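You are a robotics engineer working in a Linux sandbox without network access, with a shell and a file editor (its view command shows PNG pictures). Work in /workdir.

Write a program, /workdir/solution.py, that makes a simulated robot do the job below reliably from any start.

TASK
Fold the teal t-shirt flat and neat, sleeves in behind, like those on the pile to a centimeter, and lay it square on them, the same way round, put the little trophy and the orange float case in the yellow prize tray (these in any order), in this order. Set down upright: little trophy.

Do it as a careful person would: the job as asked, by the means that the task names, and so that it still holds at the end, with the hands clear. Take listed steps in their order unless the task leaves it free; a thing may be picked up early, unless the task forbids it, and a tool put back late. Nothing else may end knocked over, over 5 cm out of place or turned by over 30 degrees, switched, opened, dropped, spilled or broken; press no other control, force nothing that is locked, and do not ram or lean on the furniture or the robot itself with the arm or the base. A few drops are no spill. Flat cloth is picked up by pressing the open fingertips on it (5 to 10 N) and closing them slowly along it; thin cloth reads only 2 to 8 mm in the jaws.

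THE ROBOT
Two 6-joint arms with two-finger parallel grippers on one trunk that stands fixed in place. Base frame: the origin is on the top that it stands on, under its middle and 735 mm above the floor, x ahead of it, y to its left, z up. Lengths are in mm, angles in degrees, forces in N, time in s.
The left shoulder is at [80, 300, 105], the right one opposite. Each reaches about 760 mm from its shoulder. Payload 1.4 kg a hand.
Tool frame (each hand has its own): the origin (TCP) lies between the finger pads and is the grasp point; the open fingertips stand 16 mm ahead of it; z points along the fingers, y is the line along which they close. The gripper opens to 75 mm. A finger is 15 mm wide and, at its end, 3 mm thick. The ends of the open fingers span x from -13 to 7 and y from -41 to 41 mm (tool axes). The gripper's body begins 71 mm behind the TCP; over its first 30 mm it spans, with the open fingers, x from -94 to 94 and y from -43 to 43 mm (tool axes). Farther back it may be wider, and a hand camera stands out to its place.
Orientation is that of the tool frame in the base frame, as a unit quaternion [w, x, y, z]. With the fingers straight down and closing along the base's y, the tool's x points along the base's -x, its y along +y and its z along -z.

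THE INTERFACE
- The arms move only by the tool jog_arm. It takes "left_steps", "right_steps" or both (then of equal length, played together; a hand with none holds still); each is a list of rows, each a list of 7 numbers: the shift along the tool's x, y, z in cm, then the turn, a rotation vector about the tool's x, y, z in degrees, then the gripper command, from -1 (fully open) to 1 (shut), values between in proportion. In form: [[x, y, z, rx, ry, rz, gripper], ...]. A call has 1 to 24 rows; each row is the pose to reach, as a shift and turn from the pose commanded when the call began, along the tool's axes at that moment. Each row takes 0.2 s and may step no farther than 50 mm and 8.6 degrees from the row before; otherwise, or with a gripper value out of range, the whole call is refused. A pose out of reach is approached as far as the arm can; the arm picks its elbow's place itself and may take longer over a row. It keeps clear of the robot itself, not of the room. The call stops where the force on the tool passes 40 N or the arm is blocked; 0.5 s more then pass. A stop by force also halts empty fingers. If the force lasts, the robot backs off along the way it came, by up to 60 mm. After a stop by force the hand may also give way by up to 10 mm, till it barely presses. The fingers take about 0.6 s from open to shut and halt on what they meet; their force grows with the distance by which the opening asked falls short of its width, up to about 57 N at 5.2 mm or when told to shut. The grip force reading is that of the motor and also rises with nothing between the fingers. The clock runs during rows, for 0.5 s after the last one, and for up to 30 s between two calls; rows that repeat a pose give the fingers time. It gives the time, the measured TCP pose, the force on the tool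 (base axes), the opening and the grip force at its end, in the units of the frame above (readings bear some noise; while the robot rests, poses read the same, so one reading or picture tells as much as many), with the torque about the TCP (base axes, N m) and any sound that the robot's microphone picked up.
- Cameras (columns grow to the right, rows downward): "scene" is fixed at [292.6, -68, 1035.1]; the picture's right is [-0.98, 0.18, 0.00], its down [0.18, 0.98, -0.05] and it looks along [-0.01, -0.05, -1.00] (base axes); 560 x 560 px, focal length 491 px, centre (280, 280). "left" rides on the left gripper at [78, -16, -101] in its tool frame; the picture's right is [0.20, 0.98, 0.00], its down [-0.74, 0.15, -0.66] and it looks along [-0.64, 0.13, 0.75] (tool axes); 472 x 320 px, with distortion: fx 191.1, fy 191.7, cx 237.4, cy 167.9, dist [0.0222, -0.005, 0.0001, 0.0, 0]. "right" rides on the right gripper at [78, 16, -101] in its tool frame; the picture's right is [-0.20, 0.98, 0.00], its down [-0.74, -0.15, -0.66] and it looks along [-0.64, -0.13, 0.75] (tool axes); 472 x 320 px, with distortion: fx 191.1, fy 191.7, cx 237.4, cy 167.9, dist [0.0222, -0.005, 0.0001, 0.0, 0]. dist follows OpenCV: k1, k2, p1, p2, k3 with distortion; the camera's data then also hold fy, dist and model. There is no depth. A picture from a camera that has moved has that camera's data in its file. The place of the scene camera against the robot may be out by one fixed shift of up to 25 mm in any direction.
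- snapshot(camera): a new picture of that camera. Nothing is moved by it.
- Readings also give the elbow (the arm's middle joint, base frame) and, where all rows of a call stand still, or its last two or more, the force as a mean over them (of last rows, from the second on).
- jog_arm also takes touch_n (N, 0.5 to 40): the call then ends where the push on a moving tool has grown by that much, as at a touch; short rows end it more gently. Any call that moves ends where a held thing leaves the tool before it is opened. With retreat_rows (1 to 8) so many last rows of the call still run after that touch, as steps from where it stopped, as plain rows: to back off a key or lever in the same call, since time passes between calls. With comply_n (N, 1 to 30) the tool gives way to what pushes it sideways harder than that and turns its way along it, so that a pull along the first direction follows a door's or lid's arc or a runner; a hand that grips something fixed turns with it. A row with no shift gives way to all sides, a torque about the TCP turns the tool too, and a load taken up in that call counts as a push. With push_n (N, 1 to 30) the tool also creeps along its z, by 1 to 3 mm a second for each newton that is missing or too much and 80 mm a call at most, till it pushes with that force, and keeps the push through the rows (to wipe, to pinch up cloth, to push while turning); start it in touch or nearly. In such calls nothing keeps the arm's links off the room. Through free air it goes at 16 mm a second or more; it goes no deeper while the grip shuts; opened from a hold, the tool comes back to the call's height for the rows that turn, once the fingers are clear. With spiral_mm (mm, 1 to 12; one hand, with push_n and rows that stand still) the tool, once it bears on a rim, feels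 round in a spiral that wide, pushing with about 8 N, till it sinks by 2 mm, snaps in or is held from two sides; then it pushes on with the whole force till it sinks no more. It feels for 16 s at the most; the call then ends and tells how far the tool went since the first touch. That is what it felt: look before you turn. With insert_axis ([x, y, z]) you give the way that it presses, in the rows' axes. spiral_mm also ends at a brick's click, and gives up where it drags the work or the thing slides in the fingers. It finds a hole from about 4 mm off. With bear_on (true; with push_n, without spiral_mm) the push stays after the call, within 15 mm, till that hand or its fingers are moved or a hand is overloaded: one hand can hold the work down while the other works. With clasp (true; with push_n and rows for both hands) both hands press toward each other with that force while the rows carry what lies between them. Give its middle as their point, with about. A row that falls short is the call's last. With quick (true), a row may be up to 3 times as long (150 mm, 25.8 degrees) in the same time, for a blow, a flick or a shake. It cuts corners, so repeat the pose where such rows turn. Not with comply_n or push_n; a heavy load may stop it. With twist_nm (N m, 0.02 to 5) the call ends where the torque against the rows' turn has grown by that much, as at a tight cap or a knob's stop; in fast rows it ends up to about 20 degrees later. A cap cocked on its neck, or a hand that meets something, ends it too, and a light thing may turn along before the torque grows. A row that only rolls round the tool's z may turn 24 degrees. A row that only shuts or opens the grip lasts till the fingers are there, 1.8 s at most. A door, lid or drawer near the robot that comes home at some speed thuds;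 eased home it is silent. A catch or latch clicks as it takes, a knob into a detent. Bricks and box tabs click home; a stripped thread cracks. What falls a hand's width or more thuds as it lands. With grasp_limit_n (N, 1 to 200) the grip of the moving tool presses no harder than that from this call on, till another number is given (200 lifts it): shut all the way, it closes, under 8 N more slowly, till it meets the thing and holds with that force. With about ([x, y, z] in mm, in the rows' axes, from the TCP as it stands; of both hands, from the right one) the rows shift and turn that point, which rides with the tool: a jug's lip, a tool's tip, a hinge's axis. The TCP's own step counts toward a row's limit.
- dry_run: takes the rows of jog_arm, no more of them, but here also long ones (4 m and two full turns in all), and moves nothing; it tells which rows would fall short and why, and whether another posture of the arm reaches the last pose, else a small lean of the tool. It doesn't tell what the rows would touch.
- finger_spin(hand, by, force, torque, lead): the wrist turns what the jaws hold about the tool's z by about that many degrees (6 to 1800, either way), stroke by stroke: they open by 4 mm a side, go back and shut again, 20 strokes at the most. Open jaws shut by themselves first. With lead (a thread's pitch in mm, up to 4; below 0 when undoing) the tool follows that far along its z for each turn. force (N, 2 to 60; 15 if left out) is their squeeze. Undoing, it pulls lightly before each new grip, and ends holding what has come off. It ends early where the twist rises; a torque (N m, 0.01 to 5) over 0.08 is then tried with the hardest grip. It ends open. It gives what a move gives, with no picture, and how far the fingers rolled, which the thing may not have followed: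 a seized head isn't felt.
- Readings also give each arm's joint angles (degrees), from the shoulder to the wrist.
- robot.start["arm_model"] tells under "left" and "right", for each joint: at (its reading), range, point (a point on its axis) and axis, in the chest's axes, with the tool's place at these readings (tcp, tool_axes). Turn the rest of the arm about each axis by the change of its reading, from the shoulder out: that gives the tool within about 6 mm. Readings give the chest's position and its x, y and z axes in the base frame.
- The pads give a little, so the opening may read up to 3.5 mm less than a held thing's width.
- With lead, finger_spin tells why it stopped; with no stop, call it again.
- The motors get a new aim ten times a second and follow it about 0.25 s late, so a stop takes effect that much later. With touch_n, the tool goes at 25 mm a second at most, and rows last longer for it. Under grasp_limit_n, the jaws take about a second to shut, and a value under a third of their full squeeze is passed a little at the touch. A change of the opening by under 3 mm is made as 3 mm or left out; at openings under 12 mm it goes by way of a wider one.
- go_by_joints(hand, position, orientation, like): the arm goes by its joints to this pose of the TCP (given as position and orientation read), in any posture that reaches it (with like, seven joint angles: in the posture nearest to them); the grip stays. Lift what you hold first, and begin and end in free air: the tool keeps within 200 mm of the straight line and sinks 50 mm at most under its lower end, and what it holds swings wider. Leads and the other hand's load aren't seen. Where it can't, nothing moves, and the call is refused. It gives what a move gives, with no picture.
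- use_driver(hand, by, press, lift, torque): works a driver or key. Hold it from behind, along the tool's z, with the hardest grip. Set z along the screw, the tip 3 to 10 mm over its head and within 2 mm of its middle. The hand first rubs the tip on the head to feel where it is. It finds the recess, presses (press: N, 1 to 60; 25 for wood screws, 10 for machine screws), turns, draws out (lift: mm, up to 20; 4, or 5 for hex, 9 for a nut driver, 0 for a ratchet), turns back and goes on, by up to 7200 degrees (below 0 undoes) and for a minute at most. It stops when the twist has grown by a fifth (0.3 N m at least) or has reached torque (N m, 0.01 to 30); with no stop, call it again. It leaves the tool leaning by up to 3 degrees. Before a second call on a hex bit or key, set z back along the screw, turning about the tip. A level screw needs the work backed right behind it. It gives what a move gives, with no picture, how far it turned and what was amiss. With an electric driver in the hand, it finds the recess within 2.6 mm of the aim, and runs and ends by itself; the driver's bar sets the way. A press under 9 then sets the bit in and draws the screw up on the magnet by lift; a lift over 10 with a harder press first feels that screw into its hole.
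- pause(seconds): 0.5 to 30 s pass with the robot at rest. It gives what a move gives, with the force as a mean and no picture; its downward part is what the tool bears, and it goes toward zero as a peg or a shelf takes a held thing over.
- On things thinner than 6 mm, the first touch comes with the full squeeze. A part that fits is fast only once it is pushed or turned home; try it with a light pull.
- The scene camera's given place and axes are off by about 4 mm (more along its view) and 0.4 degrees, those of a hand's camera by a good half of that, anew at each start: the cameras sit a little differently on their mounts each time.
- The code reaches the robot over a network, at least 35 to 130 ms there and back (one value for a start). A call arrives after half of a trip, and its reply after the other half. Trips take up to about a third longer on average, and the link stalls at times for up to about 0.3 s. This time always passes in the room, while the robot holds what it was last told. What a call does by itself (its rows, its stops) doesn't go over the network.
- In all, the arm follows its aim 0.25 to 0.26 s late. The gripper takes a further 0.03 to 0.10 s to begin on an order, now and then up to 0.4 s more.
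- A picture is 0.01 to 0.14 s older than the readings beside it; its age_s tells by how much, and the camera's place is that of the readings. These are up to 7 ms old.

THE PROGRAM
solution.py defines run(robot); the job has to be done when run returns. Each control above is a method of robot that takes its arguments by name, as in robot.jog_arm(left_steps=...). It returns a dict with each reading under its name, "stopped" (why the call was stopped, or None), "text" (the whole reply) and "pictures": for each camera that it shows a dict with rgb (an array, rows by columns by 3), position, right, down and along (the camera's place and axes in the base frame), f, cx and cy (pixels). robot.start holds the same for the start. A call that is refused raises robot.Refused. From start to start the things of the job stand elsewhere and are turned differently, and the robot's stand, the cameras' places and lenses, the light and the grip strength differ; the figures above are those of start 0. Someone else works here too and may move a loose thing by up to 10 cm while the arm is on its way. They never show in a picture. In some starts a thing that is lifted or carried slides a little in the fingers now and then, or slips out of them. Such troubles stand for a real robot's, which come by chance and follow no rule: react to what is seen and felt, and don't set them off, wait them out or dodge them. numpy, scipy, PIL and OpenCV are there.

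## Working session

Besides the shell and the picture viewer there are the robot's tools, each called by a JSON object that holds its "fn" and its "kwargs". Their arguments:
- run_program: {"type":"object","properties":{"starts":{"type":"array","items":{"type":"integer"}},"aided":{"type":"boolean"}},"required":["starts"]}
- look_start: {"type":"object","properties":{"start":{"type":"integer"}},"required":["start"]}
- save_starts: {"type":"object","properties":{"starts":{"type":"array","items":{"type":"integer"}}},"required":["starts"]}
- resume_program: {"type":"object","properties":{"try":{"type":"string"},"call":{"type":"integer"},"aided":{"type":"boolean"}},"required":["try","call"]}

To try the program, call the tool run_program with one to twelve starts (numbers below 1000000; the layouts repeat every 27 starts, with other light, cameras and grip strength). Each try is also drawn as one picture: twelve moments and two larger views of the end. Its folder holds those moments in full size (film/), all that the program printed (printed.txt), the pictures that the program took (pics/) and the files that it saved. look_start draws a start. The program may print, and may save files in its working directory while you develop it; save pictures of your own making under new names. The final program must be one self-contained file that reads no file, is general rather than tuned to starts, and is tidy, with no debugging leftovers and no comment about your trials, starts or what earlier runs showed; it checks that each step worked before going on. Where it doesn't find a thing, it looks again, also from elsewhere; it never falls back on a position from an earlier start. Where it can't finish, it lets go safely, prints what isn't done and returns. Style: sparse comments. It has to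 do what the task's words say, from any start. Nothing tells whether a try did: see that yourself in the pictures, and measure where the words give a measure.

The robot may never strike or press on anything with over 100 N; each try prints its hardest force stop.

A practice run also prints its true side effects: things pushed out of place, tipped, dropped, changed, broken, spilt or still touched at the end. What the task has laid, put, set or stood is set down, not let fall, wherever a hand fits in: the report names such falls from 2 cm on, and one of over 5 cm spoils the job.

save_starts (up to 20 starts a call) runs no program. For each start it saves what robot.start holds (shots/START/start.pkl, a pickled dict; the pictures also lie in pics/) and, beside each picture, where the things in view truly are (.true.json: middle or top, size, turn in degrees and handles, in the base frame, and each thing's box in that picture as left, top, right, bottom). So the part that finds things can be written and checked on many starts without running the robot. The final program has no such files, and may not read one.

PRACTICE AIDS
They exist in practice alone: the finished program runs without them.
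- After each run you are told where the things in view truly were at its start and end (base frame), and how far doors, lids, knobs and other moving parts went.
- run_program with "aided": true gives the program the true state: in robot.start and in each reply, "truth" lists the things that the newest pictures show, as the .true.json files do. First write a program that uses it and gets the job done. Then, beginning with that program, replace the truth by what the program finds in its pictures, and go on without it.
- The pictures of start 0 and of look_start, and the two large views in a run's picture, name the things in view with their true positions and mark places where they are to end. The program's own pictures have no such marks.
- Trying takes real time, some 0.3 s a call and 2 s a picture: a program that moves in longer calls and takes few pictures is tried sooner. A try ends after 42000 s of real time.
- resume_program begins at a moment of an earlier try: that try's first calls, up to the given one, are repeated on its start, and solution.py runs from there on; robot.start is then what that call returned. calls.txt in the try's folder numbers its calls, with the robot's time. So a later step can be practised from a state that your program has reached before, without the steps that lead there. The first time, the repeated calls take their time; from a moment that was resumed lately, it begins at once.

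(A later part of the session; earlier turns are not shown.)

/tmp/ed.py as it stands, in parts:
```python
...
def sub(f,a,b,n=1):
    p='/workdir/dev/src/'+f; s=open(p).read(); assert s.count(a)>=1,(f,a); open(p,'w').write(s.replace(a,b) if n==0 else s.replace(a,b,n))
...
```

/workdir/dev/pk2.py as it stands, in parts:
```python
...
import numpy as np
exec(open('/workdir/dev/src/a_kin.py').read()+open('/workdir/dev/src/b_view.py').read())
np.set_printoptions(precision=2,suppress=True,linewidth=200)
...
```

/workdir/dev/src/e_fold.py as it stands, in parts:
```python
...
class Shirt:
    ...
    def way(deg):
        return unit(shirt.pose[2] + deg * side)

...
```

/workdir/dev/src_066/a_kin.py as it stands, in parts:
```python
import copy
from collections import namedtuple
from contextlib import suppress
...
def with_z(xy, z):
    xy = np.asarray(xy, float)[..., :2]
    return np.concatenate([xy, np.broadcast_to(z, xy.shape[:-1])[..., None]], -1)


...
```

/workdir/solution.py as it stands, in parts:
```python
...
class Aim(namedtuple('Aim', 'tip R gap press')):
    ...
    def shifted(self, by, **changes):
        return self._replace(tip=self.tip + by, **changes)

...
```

```bash
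cd /workdir; awk 'length>150 {print FILENAME": "FNR": "$0}' solution.py; grep -v '#D' dev/src/d_find.py
```

```text
solution.py: 1176:         return [low] + [low.shifted(with_z(-share * length * way(90), up), gap=18) for share, up in ((0, 0), (0, 0), (0.5, 0), (1, 2), (1, 20), (1, 60))]


TRAY, TROPHY, CASE = 'yellow prize tray', 'little trophy', 'orange float case'
SIZES = {TRAY: (100, 130, 28), TROPHY: (34, 34, 52), CASE: (50, 34, 22)}
LEAST_FIT = {TRAY: 0.45, TROPHY: 0.15, CASE: 0.45}
TRAY_FLOOR = 4.0


def unit(deg):
    return rot(Z, deg)[:2, 0]


def block(length, width, low, high):
    return np.array([(a * length / 2, b * width / 2, z) for a in (1, -1) for b in (1, -1) for z in (low, high)], float)


def cone(*rings):
    return np.array([[*(r * unit(deg)), z] for r, z in rings for deg in range(0, 360, 30)])


# Convex parts, each with its colour; later ones hide earlier ones.
SHAPES = {TRAY: [('yellow', np.vstack([block(100, 118, 2, 28), block(88, 130, 2, 28)]))],
          TROPHY: [('black', block(34, 34, 0, 10)), ('gold', cone((7, 11), (3, 27))), ('gold', cone((7, 27), (12, 36), (14.5, 52)))],
          CASE: [('orange', block(50, 34, 0, 22)), ('white', block(42, 26, 22, 22))]}
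# In the tray the trophy mirrors the yellow, all but the top of its base.
IN_TRAY = {TROPHY: [('grey', block(30, 30, 12, 12))] + [('any', part) for _, part in SHAPES[TROPHY][1:]], CASE: SHAPES[CASE]}


def ramp(x, low, high):
    return np.clip((x - low) / (high - low), 0, 1)


def colour_votes(view, near):
    """For each colour, how much each pixel speaks for it (up to 1) or against it (down to -1)."""
    around = view.project(with_z([near[:2] + r * unit(deg) for r in (30, 50, 80, 110) for deg in range(0, 360, 10)], 0))
    seen = view.sees(around)
    shade = view.light / np.percentile(view.sample(view.light, around[seen]) if seen.sum() > 9 else view.light, 60)
    r, g, b = np.moveaxis(view.rgb / (view.light[..., None] + 10), -1, 0)
    warm, red, dark = ramp(r - b, 0.28, 0.5), ramp(r - g, 0.14, 0.28), ramp(shade, 0.75, 0.45)
    bright = ramp(shade, 1.0, 1.15)
    votes = dict(yellow=2 * warm * ramp(r - g, 0.32, 0.22) - 1 + np.maximum(dark, red) * (1 - warm * ramp(r - g, 0.32, 0.22)),
                 orange=2 * red * ramp(shade, 0.45, 0.7) * ramp(r - g, 0.65, 0.5) - 1,
                 white=(1 - np.maximum(red, warm)) * (0.3 + 0.7 * bright - 1.3 * dark) - 0.5 * np.maximum(red, warm),
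                 black=2 * dark * (1 - warm * ramp(view.light, 25, 60)) - 1,
                 gold=1.5 * np.maximum(warm, ramp(shade, 1.15, 1.35)) - 1 + 0.7 * dark * (1 - warm),
                 grey=2 * ramp(r - b, 0.48, 0.32) - 1, any=0.0)
    return {colour: (vote * view.free).astype(np.float32) for colour, vote in votes.items()}


def fit_score(looks, parts, pose, floor, halo=0.0):
    """How well the pictures agree with the parts at a pose; with `halo`, like colours all round count against it."""
    total = weight = 0.0
    for view, votes in looks:
        corners = [view.project(np.c_[placed(pose, part[:, :2]), part[:, 2] + floor]) for _, part in parts]
        low = np.clip(np.vstack(corners).min(0) - 6, 0, view.light.shape[::-1]).astype(int)
        high = np.clip(np.vstack(corners).max(0) + 7, 0, view.light.shape[::-1]).astype(int)
        if np.any(high - low < 4):
            continue
        window = np.s_[low[1]:high[1], low[0]:high[0]]
        labels = np.zeros((high - low)[::-1], np.uint8)
        for k, uv in enumerate(corners):
            cv2.fillConvexPoly(labels, cv2.convexHull(np.round((uv - low) * 16).astype(np.int32)), k + 1, shift=4)
        scale = (np.linalg.norm(view.pos - with_z(pose, 0)) / view.f[0]) if halo else view.pos[2] / view.f[0]
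        total += scale * sum(votes[colour][window][labels == k + 1].sum() for k, (colour, _) in enumerate(parts))
        if halo:
            rim = (cv2.dilate(labels, np.ones((9, 9))) > 0) & (cv2.dilate(labels, np.ones((3, 3))) == 0)
            total -= scale * halo * np.maximum(votes[parts[0][0]][window][rim], 0).sum()
            telling = np.isin(labels, [k + 1 for k, (colour, _) in enumerate(parts) if colour != 'any'])
            weight += scale * max(view.free[window][telling].sum(), 0.4 * telling.sum())
    return total / max(weight, 1) if halo else total


def climb(score, pose, steps):
    best = score(pose)
    for step in steps:
        for _ in range(12):
            tried = [pose + step * way for way in np.vstack([np.eye(3), -np.eye(3)]) * [1, 1, 2]]
            values = [score(other) for other in tried]
            if max(values) <= best:
                break
            best, pose = max(values), tried[np.argmax(values)]
    return best, pose


def locate(views, name, near, span, floor=0.0, parts=None):
    """The pose of a thing within `span` of a place, and how well it fits, up to 1."""
    parts = parts or SHAPES[name]
    looks = [(view, colour_votes(view, near)) for view in views]
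    xs, ys = (at + np.arange(-span - 60, span + 61, 2.0) for at in near[:2])
    colour, size = parts[0][0], min(SIZES[name][:2])
    tops = [view.top_view(votes[colour], xs, ys, floor + parts[0][1][:, 2].mean()) for view, votes in looks]
    hits = sum(np.maximum(top, 0) * seen for top, seen in tops)
    spots = (cv2.GaussianBlur(hits, (0, 0), size / 6) - cv2.GaussianBlur(hits, (0, 0), size / 2.5))[30:-30, 30:-30]
    peaks = np.argwhere((spots == cv2.dilate(spots, np.ones((13, 13)))) & (spots > 0.25 * spots.max()))
    found = [(-1.0, np.array(near, float))]

    def score(pose):
        return fit_score(looks, parts, pose, floor)

    steps = size / 3 * np.arange(-1.5, 2)
    for i, j in sorted(peaks + 30, key=lambda peak: -spots[tuple(peak - 30)])[:6]:
        starts = [np.array([xs[i] + dx, ys[j] + dy, yaw]) for dx in steps for dy in steps for yaw in range(0, 180, 30)]
        rough = max((climb(score, pose, [size / 8]) for pose in sorted(starts, key=score)[-6:]), key=lambda fit: fit[0])
        pose = climb(score, rough[1], [2, 1, 0.5])[1]
        # Any dark patch looks like the trophy's base, so its cup has to show as well.
        if name != TROPHY or fit_score(looks, parts[-1:], pose, floor, halo=0.01) > 0.15:
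            found.append((fit_score(looks, parts, pose, floor, halo=1.0), pose))
    fit, pose = max(found, key=lambda fit: fit[0])
    return pose, fit


def right_side_views(bot, closely):
    """Pictures of the table's right side: the scene camera's, or the right hand's from several places."""
    arm, views = bot.right, []
    if not closely:
        view = bot.scene()
        view.hide(block(140, 190, 0, 110) + [60, -270, 0])
        return [view]
    for tip in np.array([(250, -250, 190), (440, -250, 130), (410, -390, 160), (270, -420, 190)], float):
        bot.travel(arm, tip, tool_axes(bearing(tip[:2] - arm.base)))
        views.append(bot.look(arm))
    bot.park(arm)
    return views


def search(views, name, tray=None):
    """The pose of a thing outside the tray, from the picture that shows it best; None if none does."""
    for view in views if tray is not None else []:
        view.hide(np.c_[placed(tray, block(90, 120, 0, 0)[:, :2]), [TRAY_FLOOR, 28] * 4])
    pose, fit = max((locate([view], name, np.array([400, -330, 0.0]), 300) for view in views), key=lambda found: found[1])
    return pose if fit > LEAST_FIT[name] else None


def in_tray(view, tray, names):
    """The poses of those of the things that stand in the tray."""
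    found = {}
    places = placed(tray, [(u, v) for u in range(-30, 31, 6) for v in range(-48, 49, 6)])
    view.keep_only(with_z(placed(tray, block(96, 126, 0, 0)[:, :2]), 28))
    for name, least in ((CASE, 0.35), (TROPHY, 0.15)):
        if name not in names:
            continue
        looks = [(view, colour_votes(view, tray))]

        def score(pose):
            inside = np.all(np.abs(local(tray, pose)) < np.array(SIZES[TRAY][:2]) / 2 - 14)
            return fit_score(looks, IN_TRAY[name], pose, TRAY_FLOOR, halo=0.3) if inside else -1.0

        poses = [np.r_[xy, yaw] for xy in places for yaw in range(0, 180 if name == CASE else 90, 22)
                 if clearance(xy[None], [(pose, SIZES[other]) for other, pose in found.items()]) > 9]
        fit, pose = max((climb(score, pose, [3, 2, 1]) for pose in sorted(poses, key=score)[-8:]), key=lambda fit: fit[0])
        if fit > least:
            found[name] = pose
            for _, part in SHAPES[name]:
                view.hide(np.c_[placed(pose, part[:, :2]), part[:, 2] + TRAY_FLOOR])
    return found


def look_into_tray(bot, tray, names):
    arm = bot.right
    heading = bearing(tray[:2] - arm.base)
    tip = with_z(arm.base + max(arm.distance(tray) + 10, 200) * unit(heading), 100)
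    bot.travel(arm, tip, tool_axes(heading))
    bot.move({arm: [arm.aim.but(gap=72)] * 2})
    view = bot.look(arm)
    bot.park(arm)
    seen, fit = locate([view], TRAY, tray, 40)
    return in_tray(view, seen if fit > LEAST_FIT[TRAY] else tray, names) if fit > 0.25 else None


def survey(bot, handled=(), closely=False):
    """The poses of the tray and its two things, and the names of those that stand in it."""
    for attempt in range(3):
        views = right_side_views(bot, closely or bot.oblique or attempt > 0)
        tray = search(views, TRAY)
        inside = look_into_tray(bot, tray, handled) if handled and tray is not None else {}
        if inside is not None:
            found = {TRAY: tray} | {name: inside[name] if name in inside else search(views, name, tray) for name in (TROPHY, CASE)}
            if attempt or all(pose is not None for pose in found.values()):
                return {name: pose for name, pose in found.items() if pose is not None}, set(inside)
    raise Trouble('the inside of the tray was not seen')


def clearance(points, boxes):
    """The least gap between the points and the upright boxes (pose, size); below zero where they overlap."""
    gaps = [np.inf]
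    for pose, size in boxes:
        beyond = np.abs(local(pose, points)) - np.array(size[:2]) / 2
        if np.shape(points)[-1] == 3:
            beyond = np.c_[beyond, points[:, 2] - size[2]]
        gaps.append((np.linalg.norm(np.maximum(beyond, 0), axis=-1) + np.minimum(beyond.max(-1), 0)).min())
    return min(gaps)


# The outline of a t-shirt of the pile, with its collar toward -u.
PACKET = np.array([(-99.5, 0), (-101, 20), (-105, 35), (-110, 50), (-99, 62), (-90, 89), (-78, 92.5), (90, 91), (108, 76), (112.5, 20)])
PACKET = np.vstack([PACKET, PACKET[:0:-1] * [1, -1]])
PILE_SIZE = np.array([224.0, 186.0, 42.0])
# Where the fingertips go over a folded t-shirt, and which way the camera looks: on the table, and on top of the pile.
EDGE_LOOKS, TOP_LOOKS = ((30, -57, 90), (-78, 0, 0), (30, 57, -90)), ((-60, 0, 0), (0, 30, 90), (0, -30, -90))


def packet_views(bot, pose, top, looks=EDGE_LOOKS, gap=72):
    """Pictures from above a folded t-shirt whose top is that high."""
    arm, views = bot.left, []
    for u, v, heading in looks:
        tip = with_z(placed(pose, [u, v]), max(top + 80, 115))
        outward = bearing(tip[:2] - arm.base)
        bot.travel(arm, tip, tool_axes(outward, 0, np.clip(wrapped(pose[2] + heading - outward), -100, 100)))
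        if abs(arm.aim.gap - gap) > 3:
            bot.move({arm: [arm.aim.but(gap=gap)] * 2})
        views.append(bot.look(arm))
    bot.park(arm)
    return views


def spot_packet(views, guess, z, span, turned):
    grid = np.arange(-span, span + 1, 4.0)
    return match_outline(views, PACKET, z, guess[2] + np.arange(-turned, turned + 1, 3), guess[0] + grid, guess[1] + grid)


def fit_pile(bot, pile):
    """The pose of the pile's top t-shirt from close by; None if it isn't near there."""
    for _ in range(3):
        views = packet_views(bot, pile, PILE_SIZE[2])
        rough = spot_packet(views, pile, 27, 112, 30)[1]
        seen, fitting = fit_pose(views, rough, *edge_points(PACKET, 5), (8, 27), (24, 14, 10))
        moved, pile = np.linalg.norm(seen[:2] - pile[:2]), seen
        if fitting.mean() > 0.45 and moved < 30:
            return pile
    return None


def find_pile(bot, shirt):
    views = []
    for tip in ([230, 350, 175], [330, 440, 150], [350, 290, 150], [200, 440, 175]):
        bot.travel(bot.left, tip, tool_axes(bearing(tip[:2] - bot.left.base), 10))
        views.append(bot.look(bot.left))
        for part in (OUTLINE[:, 0] < 190, np.abs(OUTLINE[:, 1]) < 170):
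            views[-1].hide(with_z(placed(shirt, OUTLINE[part]), CLOTH_Z))
        score, pile = spot_packet(views, np.array([400, 400, 0]), 27, 300, 36)
        pile = fit_pile(bot, pile) if len(views) > 1 and score > 0.8 else None
        if pile is not None:
            return pile
    raise Trouble('the pile of t-shirts was not found')


def slope(at, edge):
    seen = np.isfinite(edge)
    return theilslopes(edge[seen], at[seen])[0]


def measure_packet(views, pose, z):
    """The pose of the box round a folded t-shirt, and its length and width; NaN for a length that isn't seen."""
    us, vs = np.arange(-75, 96, 5.0), np.arange(-70, 71, 4.0)
    for reach in (24, 18):
        left, right = (side_line(views, pose, us, v, z, reach) for v in (95, -95))
        fold, collar = end_line(views, pose, 112, vs, 1, z, reach), end_line(views, pose, -104, vs, -1, z, reach)
        if min(np.isfinite(edge).sum() for edge in (left, right, collar)) < 8:
            raise Trouble('the edges of the folded t-shirt were not seen')
        low = np.array([np.nanpercentile(collar, 3), np.nanpercentile(right, 15)])
        size = np.array([np.nanpercentile(fold, 85) if np.isfinite(fold).sum() > 7 else np.nan, np.nanpercentile(left, 85)]) - low
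        pose = np.r_[placed(pose, low + np.where(np.isnan(size), PILE_SIZE[:2], size) / 2),
                     pose[2] + np.degrees(slope(us, left) + slope(us, right)) / 2]
    return pose, size
```

```bash
cd /workdir; cat > /tmp/e2.py <<'E'
import sys; sys.path.insert(0,'/tmp')
from ed import *
sub('e_fold.py', '''        return [low] + [low.shifted(with_z(-share * length * way(90), up), gap=18) for share, up in ((0, 0), (0, 0), (0.5, 0), (1, 2), (1, 20), (1, 60))]
''', '''        stroke = (0, 0), (0, 0), (0.5, 0), (1, 2), (1, 20), (1, 60)
        return [low] + [low.shifted(with_z(-share * length * way(90), up), gap=18) for share, up in stroke]
''')
sub('a_kin.py', 'import copy\n', '"""Folds the t-shirt and lays it on its pile, then puts the trophy and the float case in the prize tray."""\nimport copy\n')
E
python3 /tmp/e2.py; python3 dev/build.py && timeout 500 python3 dev/fake.py 7 2>&1 | tail -3; python3 dev/build.py final; head -5 solution.py; python3 -m pyflakes solution.py 2>&1 | head; python3 -c "import solution"; cp solution.py dev/final_067.py
```

```text
FAKE near 84 (106, 'fore', 'l4') [491.  42.  88.] [175. 137.  96.]
Not done, the t-shirt: it was not seen to lie square on the pile
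7 calls 236 t 313
"""Folds the t-shirt and lays it on its pile, then puts the trophy and the float case in the prize tray."""
import copy
from collections import namedtuple
from contextlib import suppress

python3.13: No module named pyflakes
```

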